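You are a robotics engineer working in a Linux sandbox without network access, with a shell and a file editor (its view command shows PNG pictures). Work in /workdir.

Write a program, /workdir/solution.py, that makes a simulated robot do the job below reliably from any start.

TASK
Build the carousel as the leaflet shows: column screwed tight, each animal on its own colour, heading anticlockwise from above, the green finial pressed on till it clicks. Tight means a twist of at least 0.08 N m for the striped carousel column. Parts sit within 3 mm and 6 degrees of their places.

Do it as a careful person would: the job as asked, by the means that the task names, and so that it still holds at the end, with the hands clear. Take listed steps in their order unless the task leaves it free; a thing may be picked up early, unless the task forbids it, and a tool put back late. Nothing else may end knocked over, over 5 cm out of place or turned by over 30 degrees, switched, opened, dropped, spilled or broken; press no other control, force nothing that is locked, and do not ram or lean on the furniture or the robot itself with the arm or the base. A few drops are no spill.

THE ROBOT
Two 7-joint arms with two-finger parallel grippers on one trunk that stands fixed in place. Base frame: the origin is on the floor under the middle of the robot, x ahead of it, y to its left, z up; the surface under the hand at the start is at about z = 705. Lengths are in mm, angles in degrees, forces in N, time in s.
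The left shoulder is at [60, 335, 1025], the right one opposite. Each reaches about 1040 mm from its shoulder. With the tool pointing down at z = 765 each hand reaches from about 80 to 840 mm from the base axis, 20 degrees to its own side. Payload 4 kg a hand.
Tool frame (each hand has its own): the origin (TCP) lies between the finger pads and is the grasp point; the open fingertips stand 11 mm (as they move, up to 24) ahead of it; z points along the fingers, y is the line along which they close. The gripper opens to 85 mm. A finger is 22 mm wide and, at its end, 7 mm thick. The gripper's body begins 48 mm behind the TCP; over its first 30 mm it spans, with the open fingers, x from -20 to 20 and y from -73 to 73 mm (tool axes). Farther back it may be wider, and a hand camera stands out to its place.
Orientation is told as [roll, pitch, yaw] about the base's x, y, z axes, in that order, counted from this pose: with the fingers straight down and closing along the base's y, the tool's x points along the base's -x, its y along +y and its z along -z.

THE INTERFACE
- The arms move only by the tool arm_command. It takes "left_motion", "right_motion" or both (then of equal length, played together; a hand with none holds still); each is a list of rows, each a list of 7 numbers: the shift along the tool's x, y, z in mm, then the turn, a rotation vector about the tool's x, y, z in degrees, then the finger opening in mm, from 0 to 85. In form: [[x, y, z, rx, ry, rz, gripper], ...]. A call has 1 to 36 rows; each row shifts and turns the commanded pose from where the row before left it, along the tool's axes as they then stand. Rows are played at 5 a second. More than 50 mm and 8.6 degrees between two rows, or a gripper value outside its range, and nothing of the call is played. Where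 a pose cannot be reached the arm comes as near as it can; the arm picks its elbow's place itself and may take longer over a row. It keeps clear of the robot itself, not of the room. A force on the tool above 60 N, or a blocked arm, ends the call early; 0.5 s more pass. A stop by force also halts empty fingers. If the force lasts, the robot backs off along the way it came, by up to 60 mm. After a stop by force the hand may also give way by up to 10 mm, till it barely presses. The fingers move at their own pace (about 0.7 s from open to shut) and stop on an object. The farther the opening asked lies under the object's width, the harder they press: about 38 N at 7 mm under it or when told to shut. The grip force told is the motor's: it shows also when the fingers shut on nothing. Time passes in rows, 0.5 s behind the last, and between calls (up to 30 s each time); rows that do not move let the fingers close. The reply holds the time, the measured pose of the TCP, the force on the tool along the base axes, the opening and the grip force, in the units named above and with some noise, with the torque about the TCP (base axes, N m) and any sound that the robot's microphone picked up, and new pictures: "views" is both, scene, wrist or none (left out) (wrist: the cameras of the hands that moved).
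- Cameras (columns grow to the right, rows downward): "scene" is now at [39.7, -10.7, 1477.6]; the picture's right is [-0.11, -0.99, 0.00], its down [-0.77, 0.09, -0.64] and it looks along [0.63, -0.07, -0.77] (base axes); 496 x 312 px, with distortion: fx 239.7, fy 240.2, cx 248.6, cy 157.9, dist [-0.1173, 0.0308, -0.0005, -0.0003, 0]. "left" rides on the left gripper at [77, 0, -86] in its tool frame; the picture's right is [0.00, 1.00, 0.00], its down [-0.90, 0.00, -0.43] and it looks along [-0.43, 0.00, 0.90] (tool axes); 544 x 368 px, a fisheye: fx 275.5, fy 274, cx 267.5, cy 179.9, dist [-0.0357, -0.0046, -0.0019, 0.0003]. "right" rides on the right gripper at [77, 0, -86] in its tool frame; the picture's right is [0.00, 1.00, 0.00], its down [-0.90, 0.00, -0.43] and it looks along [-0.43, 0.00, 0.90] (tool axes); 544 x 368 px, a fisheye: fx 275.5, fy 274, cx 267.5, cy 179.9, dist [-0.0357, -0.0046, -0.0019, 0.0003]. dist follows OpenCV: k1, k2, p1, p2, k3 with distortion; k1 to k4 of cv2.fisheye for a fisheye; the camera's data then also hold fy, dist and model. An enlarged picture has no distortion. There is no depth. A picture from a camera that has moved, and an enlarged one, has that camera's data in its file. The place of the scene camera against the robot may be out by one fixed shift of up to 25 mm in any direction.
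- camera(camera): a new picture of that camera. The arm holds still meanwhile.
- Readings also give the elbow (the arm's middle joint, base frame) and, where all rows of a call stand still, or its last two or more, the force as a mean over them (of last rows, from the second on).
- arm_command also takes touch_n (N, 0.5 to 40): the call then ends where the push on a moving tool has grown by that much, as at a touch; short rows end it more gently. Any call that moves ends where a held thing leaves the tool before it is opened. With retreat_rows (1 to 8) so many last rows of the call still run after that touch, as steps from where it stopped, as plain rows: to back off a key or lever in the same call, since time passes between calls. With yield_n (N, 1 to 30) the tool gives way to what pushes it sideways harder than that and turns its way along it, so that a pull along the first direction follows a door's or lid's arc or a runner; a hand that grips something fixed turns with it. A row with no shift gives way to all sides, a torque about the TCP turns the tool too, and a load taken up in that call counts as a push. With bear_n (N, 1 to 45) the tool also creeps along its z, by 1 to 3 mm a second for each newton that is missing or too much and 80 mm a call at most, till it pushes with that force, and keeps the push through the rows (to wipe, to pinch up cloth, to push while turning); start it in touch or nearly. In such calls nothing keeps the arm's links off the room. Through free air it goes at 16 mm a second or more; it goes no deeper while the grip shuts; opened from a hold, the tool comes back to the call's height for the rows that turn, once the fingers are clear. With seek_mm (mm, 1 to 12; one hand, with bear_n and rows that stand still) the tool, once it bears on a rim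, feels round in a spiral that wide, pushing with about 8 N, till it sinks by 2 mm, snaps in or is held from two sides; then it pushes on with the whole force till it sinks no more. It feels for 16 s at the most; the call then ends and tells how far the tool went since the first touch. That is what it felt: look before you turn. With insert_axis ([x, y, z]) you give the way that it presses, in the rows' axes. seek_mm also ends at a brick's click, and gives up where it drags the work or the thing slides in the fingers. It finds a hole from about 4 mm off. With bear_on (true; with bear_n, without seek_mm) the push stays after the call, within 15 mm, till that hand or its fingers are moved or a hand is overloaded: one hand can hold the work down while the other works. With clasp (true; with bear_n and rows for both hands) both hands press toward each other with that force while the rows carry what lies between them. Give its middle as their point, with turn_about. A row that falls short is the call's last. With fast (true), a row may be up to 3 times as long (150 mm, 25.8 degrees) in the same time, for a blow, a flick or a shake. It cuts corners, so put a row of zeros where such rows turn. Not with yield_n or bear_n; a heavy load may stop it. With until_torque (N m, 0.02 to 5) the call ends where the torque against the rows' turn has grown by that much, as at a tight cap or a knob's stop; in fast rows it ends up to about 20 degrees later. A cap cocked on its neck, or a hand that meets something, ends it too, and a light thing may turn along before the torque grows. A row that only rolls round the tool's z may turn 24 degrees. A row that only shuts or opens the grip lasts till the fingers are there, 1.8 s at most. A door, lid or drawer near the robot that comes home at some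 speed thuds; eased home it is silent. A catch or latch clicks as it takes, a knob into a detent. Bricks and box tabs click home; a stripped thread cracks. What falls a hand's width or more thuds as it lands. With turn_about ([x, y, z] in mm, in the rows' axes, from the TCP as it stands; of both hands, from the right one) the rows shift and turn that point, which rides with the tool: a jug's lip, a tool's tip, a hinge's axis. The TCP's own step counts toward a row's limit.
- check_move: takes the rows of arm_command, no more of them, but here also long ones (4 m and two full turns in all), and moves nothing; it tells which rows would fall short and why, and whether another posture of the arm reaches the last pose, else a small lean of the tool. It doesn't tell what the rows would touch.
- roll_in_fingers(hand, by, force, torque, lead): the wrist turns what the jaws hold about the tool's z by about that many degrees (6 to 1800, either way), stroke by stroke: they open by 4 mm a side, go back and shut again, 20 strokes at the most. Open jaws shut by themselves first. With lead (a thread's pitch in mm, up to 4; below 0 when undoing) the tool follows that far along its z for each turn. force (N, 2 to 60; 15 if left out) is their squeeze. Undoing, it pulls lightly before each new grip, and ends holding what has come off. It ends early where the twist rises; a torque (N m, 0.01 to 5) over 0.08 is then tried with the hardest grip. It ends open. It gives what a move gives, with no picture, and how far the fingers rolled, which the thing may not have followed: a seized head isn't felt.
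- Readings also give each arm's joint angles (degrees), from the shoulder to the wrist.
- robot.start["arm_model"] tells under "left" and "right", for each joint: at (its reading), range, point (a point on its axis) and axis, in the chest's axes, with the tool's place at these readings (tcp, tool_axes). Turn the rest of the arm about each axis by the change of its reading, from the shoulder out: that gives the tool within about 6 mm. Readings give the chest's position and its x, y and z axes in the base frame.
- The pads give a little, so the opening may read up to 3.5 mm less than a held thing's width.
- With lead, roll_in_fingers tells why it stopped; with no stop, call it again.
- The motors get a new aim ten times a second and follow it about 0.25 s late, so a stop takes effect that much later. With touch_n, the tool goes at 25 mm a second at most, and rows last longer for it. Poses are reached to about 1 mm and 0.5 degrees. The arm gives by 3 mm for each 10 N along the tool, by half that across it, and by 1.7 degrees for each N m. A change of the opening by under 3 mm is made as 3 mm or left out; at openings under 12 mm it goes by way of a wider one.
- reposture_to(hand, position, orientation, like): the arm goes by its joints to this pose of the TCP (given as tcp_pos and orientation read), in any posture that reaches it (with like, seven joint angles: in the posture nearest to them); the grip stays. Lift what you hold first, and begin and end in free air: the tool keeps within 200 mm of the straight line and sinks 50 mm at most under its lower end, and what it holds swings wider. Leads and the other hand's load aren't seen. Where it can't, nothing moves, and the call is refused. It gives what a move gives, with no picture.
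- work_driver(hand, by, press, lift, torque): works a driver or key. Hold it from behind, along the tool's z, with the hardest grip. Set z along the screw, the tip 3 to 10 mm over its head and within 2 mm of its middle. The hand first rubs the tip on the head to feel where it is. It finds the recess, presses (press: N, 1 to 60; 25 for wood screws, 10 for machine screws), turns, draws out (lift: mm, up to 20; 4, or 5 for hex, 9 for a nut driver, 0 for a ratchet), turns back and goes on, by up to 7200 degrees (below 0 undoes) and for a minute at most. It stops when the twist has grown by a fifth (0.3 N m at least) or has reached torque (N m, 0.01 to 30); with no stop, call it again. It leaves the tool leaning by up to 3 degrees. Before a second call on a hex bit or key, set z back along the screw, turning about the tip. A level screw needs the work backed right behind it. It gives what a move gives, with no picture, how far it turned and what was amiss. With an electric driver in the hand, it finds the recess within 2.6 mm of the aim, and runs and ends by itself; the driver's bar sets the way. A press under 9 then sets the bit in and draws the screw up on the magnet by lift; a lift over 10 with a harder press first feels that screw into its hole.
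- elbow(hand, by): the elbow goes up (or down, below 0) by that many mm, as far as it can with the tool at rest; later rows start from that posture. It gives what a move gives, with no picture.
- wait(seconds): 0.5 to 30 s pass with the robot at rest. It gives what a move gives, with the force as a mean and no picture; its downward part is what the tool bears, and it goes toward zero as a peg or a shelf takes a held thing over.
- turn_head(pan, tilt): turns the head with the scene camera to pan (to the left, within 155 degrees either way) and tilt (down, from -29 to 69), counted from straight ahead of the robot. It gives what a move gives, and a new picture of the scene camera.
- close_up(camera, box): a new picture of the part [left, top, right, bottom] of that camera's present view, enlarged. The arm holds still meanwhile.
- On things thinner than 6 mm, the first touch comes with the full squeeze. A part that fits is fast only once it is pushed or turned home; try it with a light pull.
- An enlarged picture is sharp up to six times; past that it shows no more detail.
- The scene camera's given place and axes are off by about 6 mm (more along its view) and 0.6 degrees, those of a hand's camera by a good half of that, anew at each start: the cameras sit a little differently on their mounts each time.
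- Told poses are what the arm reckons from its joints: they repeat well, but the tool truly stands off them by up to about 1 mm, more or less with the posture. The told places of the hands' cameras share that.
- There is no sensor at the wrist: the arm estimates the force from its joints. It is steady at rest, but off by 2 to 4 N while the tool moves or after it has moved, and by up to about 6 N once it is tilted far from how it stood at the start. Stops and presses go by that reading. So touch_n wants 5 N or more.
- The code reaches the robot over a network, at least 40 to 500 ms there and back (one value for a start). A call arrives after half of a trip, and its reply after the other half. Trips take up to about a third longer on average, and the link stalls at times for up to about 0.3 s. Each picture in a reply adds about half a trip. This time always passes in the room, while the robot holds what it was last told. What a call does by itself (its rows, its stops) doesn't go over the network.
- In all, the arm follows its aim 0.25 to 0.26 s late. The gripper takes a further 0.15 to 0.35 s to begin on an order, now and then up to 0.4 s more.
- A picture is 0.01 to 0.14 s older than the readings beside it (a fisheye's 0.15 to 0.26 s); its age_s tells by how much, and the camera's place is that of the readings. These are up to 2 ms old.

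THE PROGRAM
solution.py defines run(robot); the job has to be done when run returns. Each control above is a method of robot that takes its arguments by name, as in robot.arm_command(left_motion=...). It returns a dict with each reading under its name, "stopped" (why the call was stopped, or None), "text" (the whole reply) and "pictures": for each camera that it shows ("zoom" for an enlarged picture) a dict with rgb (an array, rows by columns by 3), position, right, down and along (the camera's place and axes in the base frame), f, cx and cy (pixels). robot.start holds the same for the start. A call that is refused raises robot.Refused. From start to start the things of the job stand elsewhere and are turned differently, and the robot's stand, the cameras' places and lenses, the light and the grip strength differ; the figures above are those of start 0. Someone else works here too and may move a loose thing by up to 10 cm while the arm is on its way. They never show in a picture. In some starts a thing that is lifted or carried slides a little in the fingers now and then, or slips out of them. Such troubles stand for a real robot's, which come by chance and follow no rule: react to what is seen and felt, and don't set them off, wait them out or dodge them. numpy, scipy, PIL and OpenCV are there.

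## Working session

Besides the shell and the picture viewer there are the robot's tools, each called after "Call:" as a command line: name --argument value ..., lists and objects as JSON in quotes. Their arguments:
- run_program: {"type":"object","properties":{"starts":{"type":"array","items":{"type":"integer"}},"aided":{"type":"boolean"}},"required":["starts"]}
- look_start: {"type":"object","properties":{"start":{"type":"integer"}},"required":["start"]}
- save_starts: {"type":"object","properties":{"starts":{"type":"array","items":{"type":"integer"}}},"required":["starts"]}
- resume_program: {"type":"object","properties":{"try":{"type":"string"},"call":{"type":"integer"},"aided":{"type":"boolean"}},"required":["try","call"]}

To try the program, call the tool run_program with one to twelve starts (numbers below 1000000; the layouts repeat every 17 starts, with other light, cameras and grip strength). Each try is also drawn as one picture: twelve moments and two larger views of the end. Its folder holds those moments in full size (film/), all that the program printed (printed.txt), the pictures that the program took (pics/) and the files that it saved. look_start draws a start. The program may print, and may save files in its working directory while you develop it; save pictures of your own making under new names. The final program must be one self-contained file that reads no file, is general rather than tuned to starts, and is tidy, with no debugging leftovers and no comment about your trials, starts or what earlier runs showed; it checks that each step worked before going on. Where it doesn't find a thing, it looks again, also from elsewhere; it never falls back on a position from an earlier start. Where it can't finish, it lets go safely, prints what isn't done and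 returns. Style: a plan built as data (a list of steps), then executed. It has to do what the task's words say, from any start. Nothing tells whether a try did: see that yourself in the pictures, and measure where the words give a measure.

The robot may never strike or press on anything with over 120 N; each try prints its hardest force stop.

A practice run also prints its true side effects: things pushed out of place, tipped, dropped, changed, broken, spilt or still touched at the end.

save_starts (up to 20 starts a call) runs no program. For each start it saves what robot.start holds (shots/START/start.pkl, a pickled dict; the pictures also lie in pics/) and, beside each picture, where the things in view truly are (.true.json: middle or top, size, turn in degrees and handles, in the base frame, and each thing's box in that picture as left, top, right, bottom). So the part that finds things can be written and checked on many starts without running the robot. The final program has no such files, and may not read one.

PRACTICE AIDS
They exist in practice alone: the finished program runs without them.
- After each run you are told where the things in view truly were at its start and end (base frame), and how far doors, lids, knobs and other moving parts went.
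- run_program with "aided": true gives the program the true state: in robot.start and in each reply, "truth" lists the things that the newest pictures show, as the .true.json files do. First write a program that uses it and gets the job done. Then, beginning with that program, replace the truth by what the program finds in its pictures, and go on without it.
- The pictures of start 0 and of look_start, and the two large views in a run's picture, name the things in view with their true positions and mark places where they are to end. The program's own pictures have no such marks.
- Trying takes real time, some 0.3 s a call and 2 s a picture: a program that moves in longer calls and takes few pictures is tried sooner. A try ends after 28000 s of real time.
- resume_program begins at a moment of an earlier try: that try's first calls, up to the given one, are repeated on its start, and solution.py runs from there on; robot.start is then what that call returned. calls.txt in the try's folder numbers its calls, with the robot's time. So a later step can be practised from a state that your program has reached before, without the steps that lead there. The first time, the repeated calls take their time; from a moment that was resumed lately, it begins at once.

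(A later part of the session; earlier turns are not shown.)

```bash
cd /workdir/dev; cat e_arm.py f_world.py
```

```text
# ----------------------------------------------------------------------------------------------- arm

class Trouble(Exception):
    """A step did not go as it should."""


def camera_pose(picture):
    axes = np.array([picture['right'], picture['down'], picture['along']], float).T
    return frame(picture['position'], Rotation.from_matrix(axes).as_matrix())


def tool_yaw(poses):
    """The tool's turn about the vertical that is left once its lean is taken out."""
    x, z = poses[..., :3, 0], poses[..., :3, 2]
    return bearing(-x - x[..., 2:] / (1.0001 - z[..., 2:]) * z)


def clear_way(tool):
    """The steepest way up that keeps the pads in their planes."""
    return unit(Z - tool[2, 1] * tool[:3, 1])


class Arm:
    UPPER, FORE, WRIST = 421, 314, 309.5  # shoulder to elbow, elbow to wrist, wrist to TCP
    LONGEST, SHORTEST = 728, 290  # from the shoulder to the wrist

    def __init__(self, robot, side):
        self.robot, self.side, self.sign = robot, side, 1 if side == 'left' else -1
        self.shoulder = np.array([60, 335 * self.sign, 1025])
        self.rest = frame([370, 520 * self.sign, 980], attitude(200 * self.sign))
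        self.heard = ''
        self.read(robot.start)
        self.gap = min(self.opening, 85)
        self.lens = robot.start['pictures'][side]
        self.told_mount, self.correction = inv(self.pose) @ camera_pose(self.lens), np.eye(4)
        self.holds = None  # the part in the fingers
        self.held, self.width, self.source = None, None, None  # its pose and width there, and where it came from

    @property
    def mount(self):
        return self.told_mount @ self.correction

    def read(self, reply):
        def reading(name):
            return np.array(reply[f'{self.side}_{name}'], float)
        turn = Rotation.from_euler('xyz', reading('orientation'), degrees=True).as_matrix()
        self.pose, self.opening = frame(reading('tcp_pos'), turn @ DOWN), float(reading('opening'))
        self.force, self.torque, self.joints = reading('contact_force'), reading('ft_torque'), reading('joint angles')
        self.heard += ''.join(line for line in reply['text'].splitlines() if line.startswith('heard'))
        return reply

    def wrist(self, poses):
        return poses[..., :3, 3] - self.WRIST * poses[..., :3, 2] - self.shoulder

    def roll(self, poses):
        """About what the last joint reads."""
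        return wrap(160 - self.sign * (tool_yaw(poses) - bearing(self.wrist(poses)))) + 20

    def strain(self, poses):
        """A cost for how awkward poses are to the arm; infinite out of its reach."""
        wrist = self.wrist(poses)
        span = norm(wrist, axis=-1)
        slope = np.arcsin(wrist[..., 2] / span) - np.arccos(
            np.clip((span ** 2 + self.FORE ** 2 - self.UPPER ** 2) / (2 * span * self.FORE), -1, 1))
        forearm = np.cos(slope)[..., None] * radial(bearing(wrist)) + np.sin(slope)[..., None] * Z
        bend, roll = angle_between(forearm, poses[..., :3, 2]), abs(self.roll(poses))
        across = -self.sign * poses[..., 1, 3]
        cost = (angle_between(poses[..., :3, 2], -Z) + 0.05 * roll + 0.5 * np.maximum(roll - 140, 0)
                + 0.4 * np.maximum(span - 695, 0) + np.maximum(30 - bend, 0) + 0.5 * np.maximum(across - 150, 0))
        reached = (span < self.LONGEST) & (span > self.SHORTEST) & (bend > 12) & (bend < 112) & (across < 300)
        return np.where(reached, cost, np.inf)

    def aimed(self, point, axes, distance, gaze=0):
        """The pose with these axes that has a point at a distance before the camera, gaze above its middle."""
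        return frame(point - axes @ apply(self.mount, distance * rot(gaze * X) @ Z), axes)

    def drawn_in(self, pose):
        """The pose, moved level toward the shoulder if it is out of reach."""
        wrist = self.wrist(pose)
        excess = norm(wrist[:2]) - np.sqrt((self.LONGEST - 3) ** 2 - wrist[2] ** 2)
        return shifted(pose, -max(excess, 0) * radial(bearing(wrist)))

    def path(self, end, start=None, step=45.0):
        """Poses along the straight line, with the turn taken the way that the last joint allows."""
        start = self.pose if start is None else start
        yaw, lean, end_lean = tool_yaw(start), swing(-Z, start[:3, 2]), swing(-Z, end[:3, 2])
        turn, shift = wrap(tool_yaw(end) - yaw), end[:3, 3] - start[:3, 3]
        if abs(turn) > 25:
            roll = self.joints[6] + wrap(self.roll(start) - self.joints[6])
            roll -= self.sign * (turn - wrap(bearing(self.wrist(end)) - bearing(self.wrist(start))))
            turn -= self.sign * 360 * round((self.roll(end) - roll) / 360)
        count = int(np.ceil(max(norm(shift) / step, np.hypot(turn, norm(end_lean - lean)) / 8.1, 1)))
        return [frame(start[:3, 3] + t * shift, rot(lean + t * (end_lean - lean)) @ attitude(yaw + t * turn))
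                for t in np.arange(1, count + 1) / count]

    def play(self, rows, **options):
        """Plays rows of a shift and a turn; false if the call was stopped."""
        rows = [[*map(float, row), float(self.gap)] for row in rows]
        for first in range(0, len(rows), 36):
            reply = self.read(self.robot.arm_command(**{f'{self.side}_motion': rows[first:first + 36]}, **options))
            DEBUG.call(self, reply, len(rows), options)
            if self.holds and self.opening < max(self.width - 9, 2):
                self.holds = None
                raise Trouble('it slipped out of the fingers')
            if reply['stopped']:
                return False
        return True

    def follow(self, poses, **options):
        steps = [inv(a) @ b for a, b in zip([self.pose] + poses, poses)]
        return self.play([[*step[:3, 3], *rotvec(step[:3, :3])] for step in steps], **options)

    def move(self, pose, step=45.0, **options):
        return self.follow(self.path(pose, step=step), **options)

    def shift(self, shift, step=25.0, **options):
        return self.move(shifted(self.pose, shift), step, **options)

    def grip(self, gap):
        self.gap = float(np.clip(gap, 0, 85))
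        self.play(np.zeros((1, 6)))

    def shot(self, centre=None, radius=None):
        """A picture from the hand's camera: the whole view, or enlarged on a ball."""
        if centre is None:
            picture = self.robot.camera(camera=self.side)['pictures'][self.side]
        else:
            view = View(self.lens, self.pose @ self.mount)
            half = np.clip(radius * view.scale(centre) * 1.05, 45, 180)
            middle = np.clip(view.project(centre), half, view.size - half)
            box = [*map(float, middle - half), *map(float, middle + half)]
            picture = self.robot.close_up(camera=self.side, box=box)['pictures']['zoom']
        told = camera_pose(picture)
        aim = (self.pose @ self.told_mount)[:3, :3].T @ told[:3, :3]
        shot = Shot(picture, told @ frame(axes=aim.T) @ self.correction, aim)
        shot.blockers = [(Hand(round(self.opening)), self.pose)]
        DEBUG.shot(self, shot)
        return shot


# --------------------------------------------------------------------------------- world and planning

Target = namedtuple('Target', 'pose cost hub')  # where a part may go, and how the carousel has to stand for it
Move = namedtuple('Move', 'cost arm grasp width target')
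Touch = namedtuple('Touch', 'cost arm tools')


class World:
    """What is known of the things on the table, and the choice of moves among them."""

    def __init__(self, arms):
        self.arms = arms
        self.loose, self.built, self.hub = {}, [], np.eye(4)  # poses of loose parts; the carousel's parts and frame
        self.trays = {}
        self.failed = []  # (part, tool pose) of grasps that did not work

    def missing(self):
        return [name for name in PARTS if name not in [*self.loose, *self.built, *(arm.holds for arm in self.arms)]]

    def set_hub(self, name, pose):
        """Takes the carousel's frame from the pose of one of its parts."""
        turn = wrap(heading(pose) - heading(self.hub), PARTS[name].period) if PARTS[name].period else 0
        self.hub = upright(pose[:3, 3] - PARTS[name].seat[:3, 3], heading(self.hub) + turn)

    def pose(self, name, hub=None):
        return self.seat(name, hub) if name in self.built else self.loose[name]

    def seat(self, name, hub=None):
        return (self.hub if hub is None else hub) @ PARTS[name].seat

    def depth(self):
        """From where to where ahead the parts lie; farther back stand the leaflet and the other toys."""
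        middles = [pose[0, 3] for pose in self.trays.values()]
        return min(middles, default=0) - 190, max(middles, default=1000) + 170

    def rack(self):
        return self.trays['right'] @ upright([0, 105, 6])

    def bodies(self, skip=None, hub=None):
        """Shapes and poses of all that stands on the table."""
        names = [name for name in [*self.loose, *self.built] if name != skip]
        trays = [(shape, pose) for pose in self.trays.values() for shape in (RIM, TRAY_FLOOR)]
        return ([(PARTS[name].shape, self.pose(name, hub)) for name in names] + trays
                + ([(RACK, self.rack())] if 'right' in self.trays else []))

    def ground(self, point, name):
        """The height of what a part would rest on there; the poles reach through the rack."""
        line = np.array([[*point[:2], z] for z in np.arange(TABLE_Z, TABLE_Z + 140, 0.5)])
        supports = [TRAY_FLOOR] + [RACK] * (name not in POLES)
        supports += [PARTS[other].shape for other in ('foot', 'platform', 'canopy') if other in self.built]
        return max([TABLE_Z] + [line[shape.distance(apply(inv(pose), line)) < 0.2, 2].max(initial=0)
                                for shape, pose in self.bodies() if shape in supports])

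    def rested(self, name, pose):
        """The pose laid flat on the ground, in the nearest way that the part can rest."""
        part, up = PARTS[name], pose[2, :3]
        ups = [rest[2, :3] for rest in part.rests]
        if not part.period:
            ups = [norm(other[:2]) * radial(bearing(up)) + other[2] * Z for other in ups]
        centre = apply(pose, part.shape.centre)
        pose = turned(pose, swing(pose[:3, :3] @ max(ups, key=up.dot), Z), centre)
        return shifted(pose, (self.ground(centre, name) - apply(pose, part.shape.skin)[:, 2].min()) * Z)

    def taken(self, name, pose):
        """Whether a part at this pose would lie deep in another one."""
        skin = apply(pose, PARTS[name].shape.skin)
        depths = [shape.distance(apply(inv(other), skin)) for shape, other in self.blockers(name) if shape is not RACK]
        return any((depth < -4).mean() > 0.03 or (depth < 3).mean() > 0.4 for depth in depths)

    @staticmethod
    def headroom(tool, opening, points):
        """How far a hand has to rise for its fingertips to be clear above some points."""
        return max(points[:, 2].max() + 8 - apply(tool, Hand(round(opening)).corners)[:, 2].min(), 25)

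    def gaps(self, tool, opening, bodies, load=np.zeros((0, 3))):
        """The room between a hand (with the points of its load) and the table, the back and each body near it."""
        hand = Hand(round(opening))
        points = apply(tool, np.vstack([hand.corners, load]))
        low, high = points.min(0), points.max(0)
        floor = TABLE_Z + 120 * bool(self.missing())  # a part that is not found yet may stand anywhere
        gaps = [low[2] - floor, self.depth()[1] - (points[:, 0] - 0.45 * (points[:, 2] - TABLE_Z)).max()]
        for shape, pose in bodies:
            centre = apply(pose, shape.centre)
            if norm(centre - np.clip(centre, low, high)) < shape.radius + 30:
                skin = apply(pose, shape.skin)
                skin = skin[((skin > low - 30) & (skin < high + 30)).all(1)]
                gaps.append(min(shape.distance(apply(inv(pose), points)).min(),
                                hand.distance(apply(inv(tool), skin)).min(initial=30)))
        return np.array(gaps)

    def crowding(self, tool, width, name, pose, hub=None, open_by=13):
        """A cost for how little room the hand has at a part, open and shut; infinite if too little."""
        shut = tool @ frame((fingertip(width) - fingertip(width + 6)) * Z)
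        cost = 0
        for hand in ((shut, width + 6), (tool, width + open_by)):
            gaps = self.gaps(*hand, self.bodies(name, hub))
            if gaps.min() < 2.2 or self.gaps(*hand, [(PARTS[name].shape, pose)]).min() < 1.8:
                return np.inf
            cost += np.maximum(10 - gaps, 0).sum()
        return cost

    def deepest(self, name, pose, grasp):
        """The cost of a grasp with the deepest bite that there is room for, and its pose."""
        def crowding(bite):
            return self.crowding(pose @ grasp.pose @ frame(bite * Z), grasp.width, name, pose)
        if grasp.bites and crowding(grasp.bites[-1][0]) < np.inf:
            for bite, length in grasp.bites:
                cost = crowding(bite) + 2 * max(12 - length, 0)
                if cost < np.inf:
                    cost += 40 * sum(part == name and apart(tool, pose @ grasp.pose)[1] < 25 for part, tool in self.failed)
                    return cost, grasp.pose @ frame(bite * Z)
        return np.inf, None

    @staticmethod
    def strain(arm, tools, rise):
        """The strain of reaching tools from above."""
        return np.maximum(arm.strain(tools), arm.strain(shifted(tools, rise * Z)))

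    def transfer(self, name, pose, targets, accept=None):
        """The cheapest move that takes a part from a pose to one of the targets in one grasp, or None."""
        part = PARTS[name]
        grasps = np.array([grasp.pose for grasp in part.grasps])
        goals = np.array([target.pose for target in targets])[None] @ grasps[:, None]
        costs = np.array([self.strain(arm, pose @ grasps, 35)[:, None] + self.strain(arm, goals, part.entry + 10)
                          for arm in self.arms]) + [target.cost for target in targets]
        costs += 40 * np.array([grasp.width == 20 for grasp in part.grasps])[:, None]  # by the cheeks only if need be
        deepest = lru_cache(None)(lambda g: self.deepest(name, pose, part.grasps[g]))
        accepted = lru_cache(None)(lambda t: accept is None or accept(targets[t]))
        best, checks = Move(np.inf, None, None, None, None), 0
        for a, g, t in zip(*np.unravel_index(np.argsort(costs, axis=None), costs.shape)):
            if costs[a, g, t] >= best.cost or checks > (60 if best.arm else 1500):
                break
            cost, grasp = deepest(g)
            if cost + costs[a, g, t] < best.cost:
                target, width, checks = targets[t], part.grasps[g].width, checks + 1
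                cost += costs[a, g, t] + self.crowding(target.pose @ grasp, width, name, target.pose, target.hub, 10)
                if cost < best.cost and accepted(t):
                    best = Move(cost, self.arms[a], grasp, width, target)
        return best if best.arm else None

    def delivery(self, arm, targets):
        """The cheapest target for the part that an arm holds, or None."""
        tools = np.array([target.pose for target in targets]) @ inv(arm.held)
        costs = self.strain(arm, tools, PARTS[arm.holds].entry + 10) + [target.cost for target in targets]
        costs += [0.03 * abs(arm.roll(tool) - arm.roll(arm.pose)) for tool in tools]
        for t in np.argsort(costs)[:40]:
            if costs[t] < np.inf:
                gaps = self.gaps(tools[t], arm.width + 10, self.bodies())
                costs[t] += 2 * np.maximum(10 - gaps, 0).sum() if gaps.min() > 1 else np.inf
        t = min(np.argsort(costs)[:40], key=lambda t: costs[t])
        return targets[t] if costs[t] < np.inf else None

    def seats(self, name, turning=False):
        """The part's places on the carousel; with turning, also those that a turn of the platform gives."""
        hubs = [(self.hub @ upright(0 * Z, by), 30 + abs(by) / 10) for by in range(-150, 181, 30) if by and turning]
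        return [Target(self.seat(name, hub) @ upright(0 * Z, turn), cost, hub)
                for hub, cost in [(self.hub, 0)] + hubs for turn in PARTS[name].turns]

    def clearings(self, name):
        """Upright places for a part on free, flat ground in the trays."""
        shape = PARTS[name].shape
        reach = norm(shape.skin[:, :2], axis=1).max()
        others = np.vstack([apply(pose, body.skin) for body, pose in self.bodies(name) if body is not TRAY_FLOOR])
        spots = np.vstack([apply(pose, grid(90, 30) + 6 * Z) for pose in self.trays.values()])
        room = np.array([norm(others[:, :2] - spot[:2], axis=1).min() for spot in spots]) - reach
        costs = np.maximum(45 - room, 0) + norm(spots - self.hub[:3, 3], axis=1) / 15 + np.where(room > 8, 0, np.inf)
        chosen = []
        for k in np.argsort(costs):
            if costs[k] < np.inf and all(norm(spots[k] - spots[j]) > 80 for j in chosen):
                chosen.append(k)
        return [Target(upright(spots[k], yaw), costs[k], None) for k in chosen[:6] for yaw in range(0, 360, 30)]

    def load(self, arm):
        return apply(arm.held, PARTS[arm.holds].shape.skin[::3]) if arm.holds else np.zeros((0, 3))

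    def route(self, arm, goal):
        """Poses that lead to a goal: straight if there is room, else up, across and down."""
        bodies, load, opening = self.bodies(), self.load(arm), max(arm.opening, arm.gap)

        def room(pose):
            return self.gaps(pose, opening, bodies, load).min()
        for rise in range(-30, 300, 30):
            level = max(arm.pose[2, 3], goal[2, 3]) + rise
            start, end = (pose if rise < 0 else arm.drawn_in(shifted(pose, (level - pose[2, 3]) * Z))
                          for pose in (arm.pose, goal))
            if all(room(pose) > 18 for pose in [start] + arm.path(end, start, step=20)):
                break
        legs = [arm.path(start), arm.path(end, start), arm.path(goal, end)]
        return [arm.drawn_in(pose) for leg in legs[:2] for pose in leg + leg[-1:]] + legs[2]

    def viewpoint(self, arm, name, pose, near, unlike=()):
        """A pose of the tool, close to the pose near, from which a part shows well, and not as in the views unlike."""
        part, mount = PARTS[name], arm.mount
        centre, distance = apply(pose, part.shape.centre), 175 + 1.2 * part.shape.radius
        attitudes = [near[:3, :3]] + [attitude(*angles) for angles in product(range(0, 360, 30), (-15, 0, 15, 30, 45))]
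        options = []
        for axes, gaze, stretch in product(attitudes, (0, 12, 24), (1, 1.2, 1.5)):
            tool = arm.aimed(centre, axes, stretch * distance, gaze)
            sight = centre - apply(tool, mount[:3, 3])
            slant, (shift, turn) = angle_between(sight, -Z), apart(tool, near)
            if part.aslant <= slant < 50 and all(angle_between(sight, centre - view.camera[:3, 3]) > 28 for view in unlike):
                options.append((shift / 45 + turn / 8 + 8 * (stretch - 1) + max(slant - 32, 0) / 4 + arm.strain(tool) / 15, tool))
        bodies, load, best = self.bodies(), self.load(arm), (np.inf, None)
        for cost, tool in sorted(options, key=lambda option: option[0]):
            if cost >= best[0]:
                break
            if self.gaps(tool, max(arm.opening, arm.gap), bodies, load).min() > 22:
                view = View(arm.lens, tool @ mount)
                view.blockers = [(Hand(round(max(arm.gap, arm.opening * bool(arm.holds)))), tool)] + self.blockers(name)
                view.blockers += [(PARTS[arm.holds].shape, tool @ arm.held)] if arm.holds else []
                seen = view.sees(apply(pose, part.shape.edges[view.facing(part.shape, pose, 70), 0]))
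                best = min(best, (cost + 40 * (1 - seen.mean()) ** 2 * 2, tool), key=lambda option: option[0])
        if best[1] is None:
            raise Trouble(f'the {arm.side} hand finds no view of the {name}')
        return best[1]

    def blockers(self, name):
        return [(shape, pose) for shape, pose in self.bodies(name) if shape not in (RIM, TRAY_FLOOR)]

    def touch_plan(self, tips, hubs, width, skip, closing=None):
        """The arm and its poses, all turned alike, that bring the fingertips to each of tips in turn."""
        options = []
        for arm, yaw, pitch in product(self.arms, range(0, 360, 15), (0, 6, -6, 12, -12, 18, -18, 25, -25)):
            axes = attitude(yaw, pitch)
            tools = np.array([frame(tip - fingertip(width) * axes[:, 2], axes) for tip in tips])
            across = 0 if closing is None else 8 * abs(closing @ np.cross(axes[:, 1], Z))
            options.append((self.strain(arm, tools, 20).max() + across, arm, tools))
        for cost, arm, tools in sorted(options, key=lambda option: option[0]):
            if cost < np.inf and all(self.gaps(tool, width + 12, self.bodies(skip, hub)).min() > 5
                                     for tool, hub in list(zip(tools, hubs))[::2]):
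                return Touch(cost, arm, list(tools))
        return Touch(np.inf, None, None)
```

```bash
cd /workdir/dev; sed -n 1,290p g_job.py
```

```text
# -------------------------------------------------------------------------------------------- looking

def good(found):
    return found.share > 0.6 and found.count >= 40


def best_of(fits):
    return max(fits, key=lambda found: found.share * found.count, default=Fit(None, 0, 0))


class Surveyor:
    """Moves the hands about, and keeps the world up to date from their cameras."""

    STATIONS = [(580, 290, 180), (620, 420, 150), (620, 150, 210), (680, 290, 240), (560, 290, 110)]  # x, |y|, yaw

    def __init__(self, robot):
        self.arms = [Arm(robot, side) for side in ('left', 'right')]
        self.world = World(self.arms)

    def travel(self, arm, goal):
        for _ in range(2):
            if max(apart(arm.pose, goal)) < 1.5 and abs(arm.opening - arm.gap) < 3:
                return
            route = self.world.route(arm, goal)
            if not arm.follow(route + route[-1:] * 2):
                raise Trouble(f'the {arm.side} hand was stopped on its way')
            if max(apart(arm.pose, goal)) < 4:
                return
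        raise Trouble(f'the {arm.side} hand did not get there')

    def park(self, arm):
        if apart(arm.pose, arm.rest)[0] > 30:
            self.travel(arm, arm.rest)

    def go(self, arm, goal):
        """Brings a hand to a pose, with the other one out of its way."""
        for other in self.arms:
            if other is not arm:
                self.park(other)
        self.travel(arm, goal)

    def overlook(self, arm, station):
        x, y, yaw = station
        arm.gap = 85
        self.go(arm, arm.aimed([x, arm.sign * y, TABLE_Z], attitude(arm.sign * yaw, 22), 430))

    def picture(self, arm, name, pose, margin=10):
        """A picture enlarged on a part, which knows what may hide the part."""
        shape = PARTS[name].shape
        shot = arm.shot(apply(pose, shape.centre), shape.radius + margin)
        shot.blockers += self.world.blockers(name)
        if arm.holds not in (None, name):
            shot.blockers.append((PARTS[arm.holds].shape, arm.pose @ arm.held))
        return shot

    def refine(self, name, shots, guess):
        """Fits a loose part; it is taken to rest flat unless a tilt suits the pictures much better."""
        shape = PARTS[name].shape
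        flat = fit(shape, shots, self.world.rested(name, guess), [4, 4, 0.4, *[1.5 if name in POLES else 0.3] * 2, 6], 4)
        free = fit(shape, shots, guess, [4, 4, 4, 8, 8, 8], 4)
        return free if free.count > 1.15 * flat.count else flat

    def guesses(self, name, shot, point, reach, step):
        """The ways in which a part may rest near a point, with their scores; the best come first."""
        base = [*point[:2], self.world.ground(point, name)]
        return search(PARTS[name].shape, shot, [shifted(rest, base) for rest in PARTS[name].rests], grid(reach, step))

    def recognise(self, name, shot, point, reach):
        return best_of(self.refine(name, [shot], pose) for _, pose in self.guesses(name, shot, point, reach, 2.5)[:3])

    def spot(self, arm, name, shot):
        """Looks for a part in a picture of the table, and makes sure of it in one enlarged on it."""
        world, shape, y = self.world, PARTS[name].shape, shot.camera[1, 3]
        shot.blockers = shot.blockers[:1] + [(PARTS[other].shape, pose) for other, pose in world.loose.items()]
        (front, back), ranked = world.depth(), []
        for paint, height, size in PARTS[name].blotches:
            for point in shot.spots(paint, (front, y - 400, TABLE_Z + 6 + height), (back, y + 400), size, 6):
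                ranked += self.guesses(name, shot, point, 0.4 * shape.radius + 6, 3)[:1]
        DEBUG.spots(name, shot, ranked)
        ranked = [guess for guess in ranked if guess[0] > 0.1 and not world.taken(name, guess[1])]
        for _, pose in sorted(ranked, key=lambda guess: -guess[0])[:2]:
            found = self.recognise(name, self.picture(arm, name, pose, 15), apply(pose, shape.centre), 8)
            DEBUG.fit(name, [DEBUG.last], found, 'spotted')
            if good(found) and not world.taken(name, found.pose):
                world.loose[name] = found.pose
                return True
        return False

    def scan(self, arm, names, thorough=False):
        """Looks for parts from where the hand is: in its tray, then all over; returns those not found."""
        areas = [(self.world.trays[arm.side][:3, 3], 160), (None, None)]
        if thorough:
            xs = np.array(self.world.depth()) + [100, -120]
            areas = [(np.array([x, arm.pose[1, 3] + y, TABLE_Z]), 150) for y in (0, -250, 250) for x in xs]
        for area in areas:
            if names:
                shot = arm.shot(*area)
                names = [name for name in names if not self.spot(arm, name, shot)]
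        return names

    def find(self, names, arms):
        """Looks over the table, from one station after another, till all the parts are found."""
        for station, arm in product(self.STATIONS, arms):
            self.overlook(arm, station)
            names = self.scan(arm, names, thorough=station not in self.STATIONS[:2])
            if not names:
                return
        raise Trouble('not found: ' + ', '.join(names))

    def find_tray(self, arm):
        poses = [upright([640, arm.sign * 290, TABLE_Z], yaw) for yaw in range(-24, 25, 4)]
        for station in self.STATIONS:
            self.overlook(arm, station)
            shot = arm.shot()
            guesses = search(RIM, shot, poses, grid(170, 5), blur=5)[:3]
            found = best_of(fit(RIM, [shot], pose, [9, 9, 0.3, 0.1, 0.1, 4], 9) for _, pose in guesses)
            DEBUG.fit('tray', [shot], found)
            if found.share > 0.5:
                self.world.trays[arm.side] = upright([*found.pose[:2, 3], TABLE_Z], heading(found.pose))
                return
        raise Trouble(f'the {arm.side} tray is not found')

    def calibrate(self, arm, name):
        """Finds how the camera sits on the hand, from views of one part from all round."""
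        shape, pose = PARTS[name].shape, self.world.rested(name, self.world.loose[name])
        centre, shots = apply(pose, shape.centre), []
        for yaw, distance in ((250, 280), (180, 400), (180, 270), (100, 280), (25, 280)):
            tools = [arm.aimed(centre, attitude(arm.sign * yaw, pitch), distance) for pitch in (10, 0, 25, -10, -25)]
            tools = [tool for tool in tools if arm.strain(tool) < np.inf and self.world.gaps(tool, 85, []).min() > 10]
            if tools:
                self.go(arm, tools[0])
                shots.append(self.picture(arm, name, pose, 22))
        correction = arm.correction.copy()
        for _ in range(2):
            pose = fit(shape, shots, pose, [10, 10, 0.3, 0.2, 0.2, 5], 10, mount=correction).pose
        fits = [fit(shape, [shot], pose, [0.1] * 6, 1) for shot in shots]
        DEBUG.calibrated(arm, name, shots, pose, correction, fits)
        if len(fits) < 3 or not all(map(good, fits)):
            raise Trouble(f'the views of the {name} do not agree')
        arm.correction, self.world.loose[name] = correction, pose

    def measure(self, arm, name, near):
        """Takes a close look at a loose part, and a second one from elsewhere if it does not rest flat."""
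        world, shots = self.world, []
        for _ in range(2):
            pose = world.loose[name]
            centre = apply(pose, PARTS[name].shape.centre)
            self.go(arm, world.viewpoint(arm, name, pose, near, shots))
            shots.append(self.picture(arm, name, pose, 25))
            found = self.refine(name, shots, pose)
            if not good(found):
                found = self.recognise(name, shots[-1], centre, 20)
            DEBUG.fit(name, shots, found, 'measured')
            if not good(found):
                del world.loose[name]
                raise Trouble(f'the {name} is not where it was')
            world.loose[name] = found.pose
            if max(apart(found.pose, world.rested(name, found.pose))) < (3.5 if name in POLES else 1.5):
                return

    def seated(self, arm, name, reach=3, rise=1.0):
        """Fits a part near its seat on the carousel; a pole may lean in its hole."""
        part, seat = PARTS[name], self.world.seat(name)
        shot = self.picture(arm, name, seat, reach + 8)
        if name in POLES:
            turns, shifts, spread = [0 * Z, *3 * radial(np.arange(0, 360, 45))], grid(0, 1), [0.5, 0.5, 0.3, 2, 2, 1]
        else:
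            turns, shifts, spread = np.outer(part.yaws, Z), grid(reach, 3), [3, 3, rise, 0.7, 0.7, 6]
        guesses = search(part.shape, shot, [seat @ frame(axes=rot(turn)) for turn in turns], shifts, blur=2)[:2]
        found = best_of(fit(part.shape, [shot], pose, spread, about=pose) for _, pose in guesses)
        DEBUG.fit(name, [shot], found, 'seated')
        return found

    def sight(self, arm, near=None, name=None):
        """Measures where the carousel stands and how it is turned: from here, or with a good view of a part."""
        world, spoilt = self.world, []
        mark = next(mark for mark in ('canopy', 'platform', 'foot') if mark in world.built)
        for _ in range(4):
            if near is not None:
                self.go(arm, world.viewpoint(arm, name or mark, world.seat(name or mark), near, spoilt))
            found = self.seated(arm, mark, 9)
            if good(found):
                return world.set_hub(mark, found.pose)
            found, near = self.seated(arm, mark, 120), arm.pose
            if found.share > 0.4:
                world.set_hub(mark, found.pose)
            spoilt = [View(arm.lens, arm.pose @ arm.mount)]
        raise Trouble(f'the {mark} is not where it was')

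    def lean(self, arm, name, near):
        """How far the top of a pole stands off its place."""
        self.sight(arm, near, name)
        for _ in range(3):
            found = self.seated(arm, name)
            if good(found):
                return (apply(found.pose, 100 * Z) - apply(self.world.seat(name), 100 * Z)) * [1, 1, 0]
            spoilt = [View(arm.lens, arm.pose @ arm.mount)]
            self.go(arm, self.world.viewpoint(arm, name, self.world.seat(name), arm.pose, spoilt))
        raise Trouble(f'the {name} does not show')

    def gauge(self, arm):
        """Measures how the held part sits in the fingers; if it slides, that is mostly downward."""
        name, pose, up = arm.holds, arm.pose @ arm.held, clear_way(arm.pose)
        shape, closing = PARTS[name].shape, arm.pose[:3, 1]
        pads = frame(apply(arm.pose, 15 * Z), np.stack([np.cross(closing, up), closing, up], 1))
        shot = self.picture(arm, name, pose, 20)
        found = fit(shape, [shot], pose, [0.7, 0.6, 2, 1, 2, 1.5], about=pads)
        if found.share < 0.85:
            poses = [turned(pose, by * closing, pads[:3, 3]) for by in range(-30, 31, 3)]
            guesses = search(shape, shot, poses, np.outer(np.arange(-20, 8, 1.5), up), blur=2)[:3]
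            slid = best_of(fit(shape, [shot], guess, [3, 0.6, 3, 2, 4, 4], about=pads) for _, guess in guesses)
            found = slid if slid.count > 1.15 * found.count else found
        DEBUG.held(arm, shot, found)
        if good(found):
            arm.held = inv(arm.pose) @ found.pose


# -------------------------------------------------------------------------------------------- building

class Builder(Surveyor):
    """The steps of the job."""

    def set_up(self, side):
        """Finds the tray on one side, and calibrates that hand's camera on the big part in it."""
        world, arm = self.world, self.arms[side == 'right']
        name = {'left': 'platform', 'right': 'canopy'}[side]
        world.loose.pop(name, None)
        self.find_tray(arm)
        self.find([name], [arm])
        self.calibrate(arm, name)
        self.find_tray(arm)
        if side == 'right':
            world.loose.update({pole: world.rack() @ upright((50 * k - 75) * X) for k, pole in enumerate(POLES)})
        self.scan(arm, [name for name in world.missing() if name not in POLES])

    def begin(self, name):
        """Finds what is still missing; the part named is the carousel's first."""
        world = self.world
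        if world.missing():
            self.find(world.missing(), self.arms[::-1])
        world.set_hub(name, world.loose.pop(name))
        world.built.append(name)

    def take(self, name, move):
        """Lifts a part that has just been measured."""
        world, arm, shape = self.world, move.arm, PARTS[name].shape
        pose = world.loose[name]
        tool = pose @ move.grasp
        rise = world.headroom(tool, move.width + 13, apply(pose, shape.skin)) * clear_way(tool)
        arm.gap = min(move.width + 13, 85)
        self.go(arm, shifted(tool, rise))
        shot = self.picture(arm, name, pose)
        found = fit(shape, [shot], pose, [1, 1, 0.4, 0.5, 0.5, 2])
        DEBUG.fit(name, [shot], found, 'hover')
        if not good(found):
            raise Trouble(f'the {name} is not as it was')
        world.loose[name], tool = found.pose, found.pose @ move.grasp
        world.failed.append((name, pose @ move.grasp))
        if not arm.follow(arm.path(shifted(tool, rise)) + arm.path(tool, shifted(tool, rise), 10) + [tool], touch_n=9):
            raise Trouble(f'the fingers met something beside the {name}')
        arm.grip(0)
        if not -5 < arm.opening - move.width < 3:
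            arm.grip(move.width + 13)
            raise Trouble(f'the fingers did not shut on the {name} as they should')
        world.failed.pop()
        arm.source = world.loose.pop(name)
        arm.holds, arm.held, arm.width = name, inv(arm.pose) @ arm.source, move.width
        arm.held[1, 3] = inv(move.grasp)[1, 3]  # the pads centre what they shut on
        arm.shift(35 * Z, step=12)

    def lower(self, arm, place, way, force=7):
        """Takes the held part through offsets from a place till it touches; how high it then is."""
        poses = [arm.pose]
        for offset in way:
            poses += arm.path(shifted(place @ inv(arm.held), offset), poses[-1], 10)
        arm.follow(poses[1:], touch_n=force)
        return (arm.pose @ arm.held - place)[2, 3]

    def release(self, arm):
        name, shape = arm.holds, PARTS[arm.holds].shape
        if arm.force[2] > 3:
            arm.shift(0.3 * (arm.force[2] - 2) * Z)
        pose, arm.holds = arm.pose @ arm.held, None
        arm.grip(arm.width + 10)
        arm.shift(self.world.headroom(arm.pose, arm.gap, apply(pose, shape.skin)) * clear_way(arm.pose))
        return name, pose

    def set_down(self, arm, place):
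        """Puts the held part down at a place off the carousel."""
        self.go(arm, shifted(place, 30 * Z) @ inv(arm.held))
```

```bash
cd /workdir/dev; sed -n 290,540p g_job.py; cat debug.py build.py vt.py ed.py truth.py
```

```text
        self.go(arm, shifted(place, 30 * Z) @ inv(arm.held))
        self.gauge(arm)
        if self.lower(arm, place, [25 * Z, -5 * Z]) > 8:
            raise Trouble(f'there is no room for the {arm.holds}')
        name, pose = self.release(arm)
        self.world.loose[name] = pose

    def insert(self, arm):
        """Puts the held part on its seat and lets go of it."""
        world, name, part = self.world, arm.holds, PARTS[arm.holds]

        def delivery():
            target = world.delivery(arm, world.seats(name))
            if target is None:
                raise Trouble(f'the {name} can not be brought to its place in this grip')
            return shifted(target.pose, part.proud * Z)
        free = part.entry - part.proud
        for dither in [0 * Z, 0 * Z, *1.5 * radial(np.arange(0, 360, 90))]:
            near = shifted(delivery() @ inv(arm.held), (free + 8) * Z)
            if name in ANIMALS:
                dither = dither + self.lean(arm, POLES[list(ANIMALS).index(name)], near)
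            else:
                self.sight(arm, near)
            self.go(arm, shifted(delivery() @ inv(arm.held), dither + (free + 8) * Z))
            self.gauge(arm)
            place = delivery()
            if max(apart(arm.pose, shifted(place @ inv(arm.held), dither + (free + 8) * Z))) > 5:
                self.go(arm, shifted(place @ inv(arm.held), dither + (free + 8) * Z))
            way = [dither + (free + 4) * Z, dither + (free - 8) * Z, min(free - 16, 40) * Z, -4 * Z]
            height = self.lower(arm, place, [offset for offset in way if offset[2] >= -4])
            if 2.5 < height < free - 4:
                height = self.lower(arm, place, [-4 * Z], 14)
            DEBUG.lowered(arm, place, height)
            if height <= 2.5:
                self.release(arm)
                return place
            arm.shift((free + 12 - height) * Z)
        raise Trouble(f'the {name} does not go on')

    def check(self, arm, name):
        """Makes sure by a picture that a part sits in its place; if it does not, it counts as loose again."""
        world, part, near = self.world, PARTS[name], None
        for _ in range(3):
            self.sight(arm, near, name)
            found, near = self.seated(arm, name, rise=3), arm.pose
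            if good(found):
                miss = inv(world.seat(name)) @ found.pose
                turn = abs(wrap(heading(miss), part.period)) if part.period else 0
                if norm(miss[:2, 3]) < 2.5 and -2.5 < miss[2, 3] < part.proud + 3 and max(turn, tilt(miss)) < 4.5:
                    return
        world.built.remove(name)
        if good(found):
            world.loose[name] = found.pose
        raise Trouble(f'the {name} does not sit right')

    def choose(self, name):
        """The move that takes a part to its seat, or else to a place from which there is such a move."""
        world = self.world

        def onward(pose):
            return world.transfer(name, pose, world.seats(name, turning=name in ANIMALS))
        move = onward(world.loose[name]) or world.transfer(name, world.loose[name], world.clearings(name),
                                                           lambda target: onward(target.pose))
        if move is None:
            raise Trouble(f'no grasp takes the {name} to its place')
        DEBUG.chose(name, move)
        return move

    def put(self, name):
        world, measured_by = self.world, None
        for _ in range(8):
            if name in world.built:
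                return self.check(min(self.arms, key=lambda arm: arm.pose[2, 3]), name)
            if world.missing():
                self.find(world.missing(), sorted(self.arms, key=lambda arm: -apart(arm.pose, arm.rest)[0]))
            move = self.choose(name)
            turn = 0 if move.target.hub is None else wrap(heading(move.target.hub) - heading(world.hub))
            if turn:
                self.steer(POLES, turn)
            elif move.arm is not measured_by:
                self.measure(move.arm, name, world.loose[name] @ move.grasp)
                measured_by = move.arm
            elif move.target.hub is None:
                self.take(name, move)
                self.set_down(move.arm, move.target.pose)
                measured_by = None
            else:
                self.take(name, move)
                place = self.insert(move.arm)
                world.built.append(name)
                if name == 'platform':
                    world.set_hub(name, place)
                return self.check(move.arm, name)
        raise Trouble(f'no way is found to fetch the {name}')

    def steer(self, poles, turn):
        """Pinches the top of one of the poles, sets it upright and leads it round, which turns the platform."""
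        world = self.world

        def plan(name, closing=None):
            hubs = [world.hub @ upright(0 * Z, by) for by in np.linspace(0, turn, 1 + int(np.ceil(abs(turn) / 6)))]
            return world.touch_plan([apply(world.seat(name, hub), 90 * Z) for hub in hubs], hubs, 8, name, closing)
        name = min(poles, key=lambda pole: plan(pole).cost + 30 * (list(ANIMALS)[POLES.index(pole)] in world.built))
        touch = plan(name)
        if touch.arm is None:
            raise Trouble('no hand can lead a pole')
        lean = self.lean(touch.arm, name, shifted(touch.tools[0], 30 * Z))
        _, arm, tools = plan(name, unit(lean) if norm(lean) > 2 else None)
        arm.gap = 20
        self.go(arm, shifted(tools[0], lean + 25 * Z))
        if not arm.move(shifted(tools[0], lean), 10, touch_n=7):
            raise Trouble(f'the fingers met the top of the {name}')
        arm.grip(0)
        arm.follow(tools + tools[-1:] * 2)
        arm.grip(20)
        arm.shift(30 * Z)
        world.hub = world.hub @ upright(0 * Z, turn)
        self.sight(arm, arm.pose)

    def straighten(self, name):
        """Sets a pole upright, so that it meets its hole in the canopy."""
        for _ in range(3):
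            arm = min(self.arms, key=lambda arm: norm(self.world.hub[:3, 3] - arm.shoulder))
            if norm(self.lean(arm, name, arm.pose)) < 1.8:
                return
            self.steer([name], 0)

    def screw(self, name):
        """Turns the column down in strokes and tightens it, bearing on it so that the foot stays."""
        world = self.world

        def tool(arm, height, yaw):
            point = apply(world.seat(name), height * Z)
            return frame(point, attitude(bearing(point - arm.shoulder) + yaw))

        def regrip(height, yaw):
            arm.play([[0, 0, 0, 0, 0, wrap(tool_yaw(arm.pose) - tool_yaw(tool(arm, 0, 180))) / 13 - (yaw - 180) / 13]] * 13)
            self.sight(arm)
            arm.move(tool(arm, height, yaw), 10, touch_n=9)
            arm.grip(0)

        def let_go():
            arm.shift(0.25 * max(arm.force[2], 0) * Z)
            arm.grip(40)
            arm.shift((tool(arm, 77, 0) - arm.pose)[2, 3] * Z)
        arm = min(self.arms, key=lambda arm: arm.strain(tool(arm, 77, 180)))
        self.sight(arm, tool(arm, 140, 330))
        arm.gap = 40
        self.go(arm, tool(arm, 77, 330))
        for _ in range(5):
            regrip(74, 330)
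            loose = arm.play([[0, 0, 0, 0, 0, 23]] * 13, bear_n=14, until_torque=0.3)
            let_go()
            if not loose:
                break
        regrip(63, 300)
        arm.play(np.zeros((6, 6)), bear_n=22)
        twists = [arm.torque[2]]
        while twists[-1] < np.median(twists) + 0.3 and len(twists) < 20:
            arm.play([[0, 0, 0, 0, 0, 3]] * 4, bear_n=22)
            twists.append(arm.torque[2])
        DEBUG.say('twists', np.round(twists, 2))
        let_go()
        if len(twists) == 20:
            raise Trouble('the column does not get tight')
        self.sight(arm, arm.pose, name)
        found = self.seated(arm, name, rise=3)
        if good(found) and (found.pose - world.seat(name))[2, 3] > 2.5:
            raise Trouble('the column is not down yet')

    def press(self, name):
        """Pushes the finial down with the shut fingertips till it clicks."""
        world = self.world

        def plan():
            touch = world.touch_plan([apply(world.seat(name), PARTS[name].shape.section[:, 1].max() * Z)], [world.hub], 0, name)
            if touch.arm is None:
                raise Trouble(f'no hand can press the {name}')
            return touch.arm, touch.tools[0]
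        arm, tool = plan()
        self.sight(arm, shifted(tool, 30 * Z))
        arm, tool = plan()
        arm.gap = 0
        self.go(arm, shifted(tool, 20 * Z))
        arm.move(shifted(tool, -3 * Z), 5, touch_n=6)
        while not self.clicked() and arm.force[2] < 49 and arm.pose[2, 3] > tool[2, 3] - 4:
            arm.shift(-1.5 * Z)
        arm.shift(45 * Z)
        if not self.clicked():
            raise Trouble(f'the {name} did not click')
        self.check(arm, name)

    def clicked(self):
        return any('snap' in arm.heard for arm in self.arms)

    def clear(self, _=None):
        for arm in sorted(self.arms, key=lambda arm: arm.pose[2, 3]):
            self.park(arm)

    def recover(self):
        """Frees the hands: a held part goes back to where it came from."""
        for arm in self.arms:
            if arm.holds:
                self.set_down(arm, arm.source)


# ----------------------------------------------------------------------------------------------- plan

PLAN = [
    (Builder.set_up, 'left', 'the left tray surveyed'),
    (Builder.set_up, 'right', 'the right tray surveyed'),
    (Builder.begin, 'foot', 'all parts found'),
    (Builder.put, 'ring', 'the ring on the axle'),
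    (Builder.put, 'platform', 'the platform on the ring'),
    (Builder.put, 'column', 'the column on the stud'),
    (Builder.screw, 'column', 'the column screwed tight'),
    *[(Builder.put, pole, f'the {pole} in its hole') for pole in POLES],
    *[(Builder.put, name, f'the {name} on its colour') for name in ANIMALS],
    *[(Builder.straighten, pole, f'the {pole} set upright') for pole in POLES],
    (Builder.put, 'canopy', 'the canopy on the poles'),
    (Builder.put, 'finial', 'the finial on the spindle'),
    (Builder.press, 'finial', 'the finial pressed home'),
    (Builder.clear, None, 'the hands clear'),
]
ATTEMPTS = 6


def run(robot):
    builder = Builder(robot)
    DEBUG.begin(builder, robot)
    for index, (skill, subject, title) in enumerate(PLAN):
        if DEBUG.step(index, title): return
        for _ in range(ATTEMPTS):
            try:
                builder.recover()
                skill(builder, subject)
                break
            except (Trouble, robot.Refused) as trouble:
                print(f'{title}: {trouble}')
        else:
            print('Not done: ' + '; '.join(step[2] for step in PLAN[index:-1]))
            return
    print('The carousel is built.')
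import pickle, time, os
np.set_printoptions(precision=2, suppress=True, linewidth=220)
def vec(v,d=1): return '('+','.join(f'{x:.{d}f}' for x in v)+')'
def show(T): return 'None' if T is None else f'{vec(T[:3,3])} y{heading(T):.1f} t{vec(swing(Z,T[:3,2])[:2])}'
def overlay(shot,items,s=1,gain=1.3):
    im=cv2.resize(np.clip(shot.picture['rgb'][:,:,::-1]*float(gain),0,255).astype(np.uint8),None,fx=s,fy=s,interpolation=cv2.INTER_CUBIC)
    for shape,pose in items:
        if pose is None: continue
        index,pixels,normals=shot.edges(shape,pose)
        if not len(index): continue
        scale=shot.scale(apply(pose,shape.edges[index,0]))
        miss=shot.seek(shape.channels[index],pixels,normals,np.maximum(.8*scale,2.5))/scale
        for u,m in zip(pixels,miss):
            c=(0,255,0) if abs(m)<.25 else (255,255,0) if abs(m)<.5 else (255,0,255)
            cv2.circle(im,tuple(int(v) for v in ((u+.5)*s-.5)*16),14,c,-1,cv2.LINE_AA,4)
    return im
import builtins
LOG=open('log.txt','w') if __name__!='plan_test' and not os.getcwd().endswith('dev') else None
def print(*a):
    if LOG: builtins.print(*a,file=LOG,flush=True)
    if not LOG or not str(a[0]).startswith((' ','===')): builtins.print(*a)
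class Debug:
    n=0; verbose=True; keep=True; truth=[]; clock=0; calls=0; stop_at=None
    def say(s,*a): print(*a)
    def end(s): pass
    def begin(s,builder,robot):
        s.builder=builder
        for name in ('arm_command','camera','close_up'):
            def wrapped(f=getattr(robot,name),**k):
                r=f(**k); s.calls+=1; s.clock=r.get('clock',s.clock)
                if r.get('truth'): s.truth=r['truth']
                return r
            try: setattr(robot,name,wrapped)
            except Exception as e: print('nowrap',e)
    def step(s,index,title):
        b=s.builder; w=b.world
        print(f'=== STEP {index} {title} call {s.calls} t {s.clock:.0f} cpu {time.process_time():.0f}')
        pickle.dump(dict(loose=w.loose,built=w.built,hub=w.hub,trays=w.trays,arms=[dict(correction=a.correction,gap=a.gap,pose=a.pose,joints=a.joints,told_mount=a.told_mount,lens=a.lens) for a in b.arms]),open(f'state{index:02d}.pkl','wb'))
        if index==s.stop_at: del PLAN[index:]; return True
    def call(s,arm,reply,n,options):
        keys=('left_','right_','clock','chest','head pan','left joints allow','right joints allow','truth')
        notes=[l[:130] for l in reply['text'].split('\n') if l and not l.startswith(keys)]
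        if s.verbose or notes: print(f"   #{s.calls} t{reply['clock']:.0f}",arm.side[0],n,vec(arm.pose[:3,3]),f'y{tool_yaw(arm.pose):.0f} l{angle_between(arm.pose[:3,2],-Z):.0f}','F'+vec(arm.force,0),f'M{arm.torque[2]} o{arm.opening} q{arm.joints[5]:.0f},{arm.joints[6]:.0f}',*[f'{k}={v}' for k,v in options.items()],*notes)
    def shot(s,arm,shot):
        s.n+=1; shot.number=s.n; s.last=shot
        if s.keep: pickle.dump(dict(picture=shot.picture,tool=arm.pose.copy(),side=arm.side,opening=round(arm.opening),camera=shot.camera.copy(),aim=shot.aim,mount=arm.mount.copy(),truth=s.truth),open(f's{s.n:03d}.pkl','wb'))
    def vs(s,name,pose):
        if pose is None or not s.truth: return ''
        kind=name.split()[-1]; shape=RIM if name=='tray' else PARTS[name].shape
        c=apply(pose,shape.centre); t=[t for t in s.truth if t['name'].split()[-1]==kind]
        if not t: return 'TRUTH none'
        t=min(t,key=lambda t:norm(np.array(t['centre'])-c))
        return f"T d{vec(c-t['centre'])} y{t['yaw']:.0f} t{t['tilt']}"
    def fit(s,name,shots,r,tag='',other=None):
        print(' FIT',name,tag,[x.number for x in shots],show(r.pose),round(r.share,2),r.count,f'| free {show(other.pose)} {other.share:.2f} {other.count}' if other else '',s.vs(name,r.pose))
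        shape=RIM if name=='tray' else PARTS[name].shape
        if other and other.count>1.15*r.count: r=other
        f=f'f{shots[-1].number:03d}_{name.replace(" ","")}.jpg'
        if not os.path.exists(f): cv2.imwrite(f,overlay(shots[-1],[(shape,r.pose)],2 if name=='tray' else 1))
    def spots(s,name,wide,ranked): print(' SPOTS',name,wide.number,*[f'({p[0,3]:.0f},{p[1,3]:.0f}) {v:.2f}' for v,p in sorted(ranked,key=lambda g:-g[0])[:4]])
    def calibrated(s,arm,name,shots,pose,correction,fits):
        print(' CAL',arm.side,correction[:3,3],rotvec(correction[:3,:3]),show(pose),[(round(f.share,2),f.count) for f in fits],s.vs(name,pose))
        for x in shots: cv2.imwrite(f'f{x.number:03d}_cal.jpg',overlay(x,[(PARTS[name].shape,pose)]))
    def held(s,arm,shot,r):
        s.fit(arm.holds,[shot],r,'held')
        if r.pose is not None:
            p=arm.pose@arm.held; print('  in hand change',vec(r.pose[:3,3]-p[:3,3]),vec(rotvec(r.pose[:3,:3]@p[:3,:3].T)))
    def lowered(s,arm,place,height): print(' LOWERED',arm.holds,f'height {height:.1f}',(arm.pose@arm.held-place)[:2,3])
    def chose(s,name,m):
        w=s.builder.world; a,b=w.loose[name]@m.grasp,m.target.pose@m.grasp
        print(' MOVE',name,m.arm.side,f'cost {m.cost:.0f} width {m.width:.0f}',*[f'y{tool_yaw(t):.0f} l{angle_between(t[:3,2],-Z):.0f}' for t in (a,b)],'STAGE' if m.target.hub is None else f'turn {wrap(heading(m.target.hub)-heading(w.hub)):.0f}',f'cpu {time.process_time():.0f}')
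DEBUG=Debug()

import sys, re
ORDER=['a_geometry','b_shapes','c_vision','d_hand','d_parts','e_arm','f_world','g_job']
def source(final=False,extra=''):
    parts=[open(f'/workdir/dev/{n}.py').read().strip('\n') for n in ORDER]
    if final: return '\n'.join(l for l in '\n\n\n'.join(parts).split('\n') if 'DEBUG.' not in l)+'\n'
    parts.insert(-1,open('/workdir/dev/debug.py').read())
    return '\n\n\n'.join(parts)+'\n'+extra+'\n'
if __name__=='__main__':
    final='final' in sys.argv[1:2]
    extra='' if final else '\n'.join(open(a).read() if a.endswith('.py') else a for a in sys.argv[1:])
    s=source(final,extra); compile(s,'solution.py','exec'); open('/workdir/solution.py','w').write(s); print(len(s.split('\n')),'lines')
import sys, glob, pickle, time, os; sys.path.insert(0,'/workdir/dev'); os.chdir('/workdir/dev')
from build import source
from mont import mont
from truth import truth
exec(source())
def shot_of(run,n):
    p=pickle.load(open(glob.glob(f'/workdir/runs/{run}*/s{n:03d}.pkl')[0],'rb'))
    s=Shot(p['picture'],p['camera'],p.get('aim',np.eye(3))); s.blockers=[(Hand(p['opening']),p['tool'])]; s.tool=p['tool']; s.data=p; s.number=n; return s
def bgr(s,k=1,gain=1.3): return overlay(s,[],k,gain)
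def sub(f,a,b,n=1):
    f='/workdir/dev/'+f; s=open(f).read(); assert a in s,(f,a); assert n==0 or s.count(a)==1,(f,a,s.count(a)); open(f,'w').write(s.replace(a,b))
import json
def truth(s):
    T={}
    for c in ('scene','left','right'):
        d=json.load(open(f'/workdir/shots/{s%17}/pics/000_{c}.true.json'))
        for t in d['things']:
            k=t['name'].split()[-1]
            e=(*t['centre'],t['yaw'],t['tilt'])
            if e not in T.setdefault(k,[]): T[k].append(e)
    return T
if __name__=='__main__':
  for s in range(17):
    T=truth(s)
    print(s,' '.join(f"{k[:4]}"+str([tuple(int(x) for x in (e if k in('duck','rabbit','tray') else e[:2])) for e in v]).replace(' ','').strip('[]') for k,v in T.items()))
```

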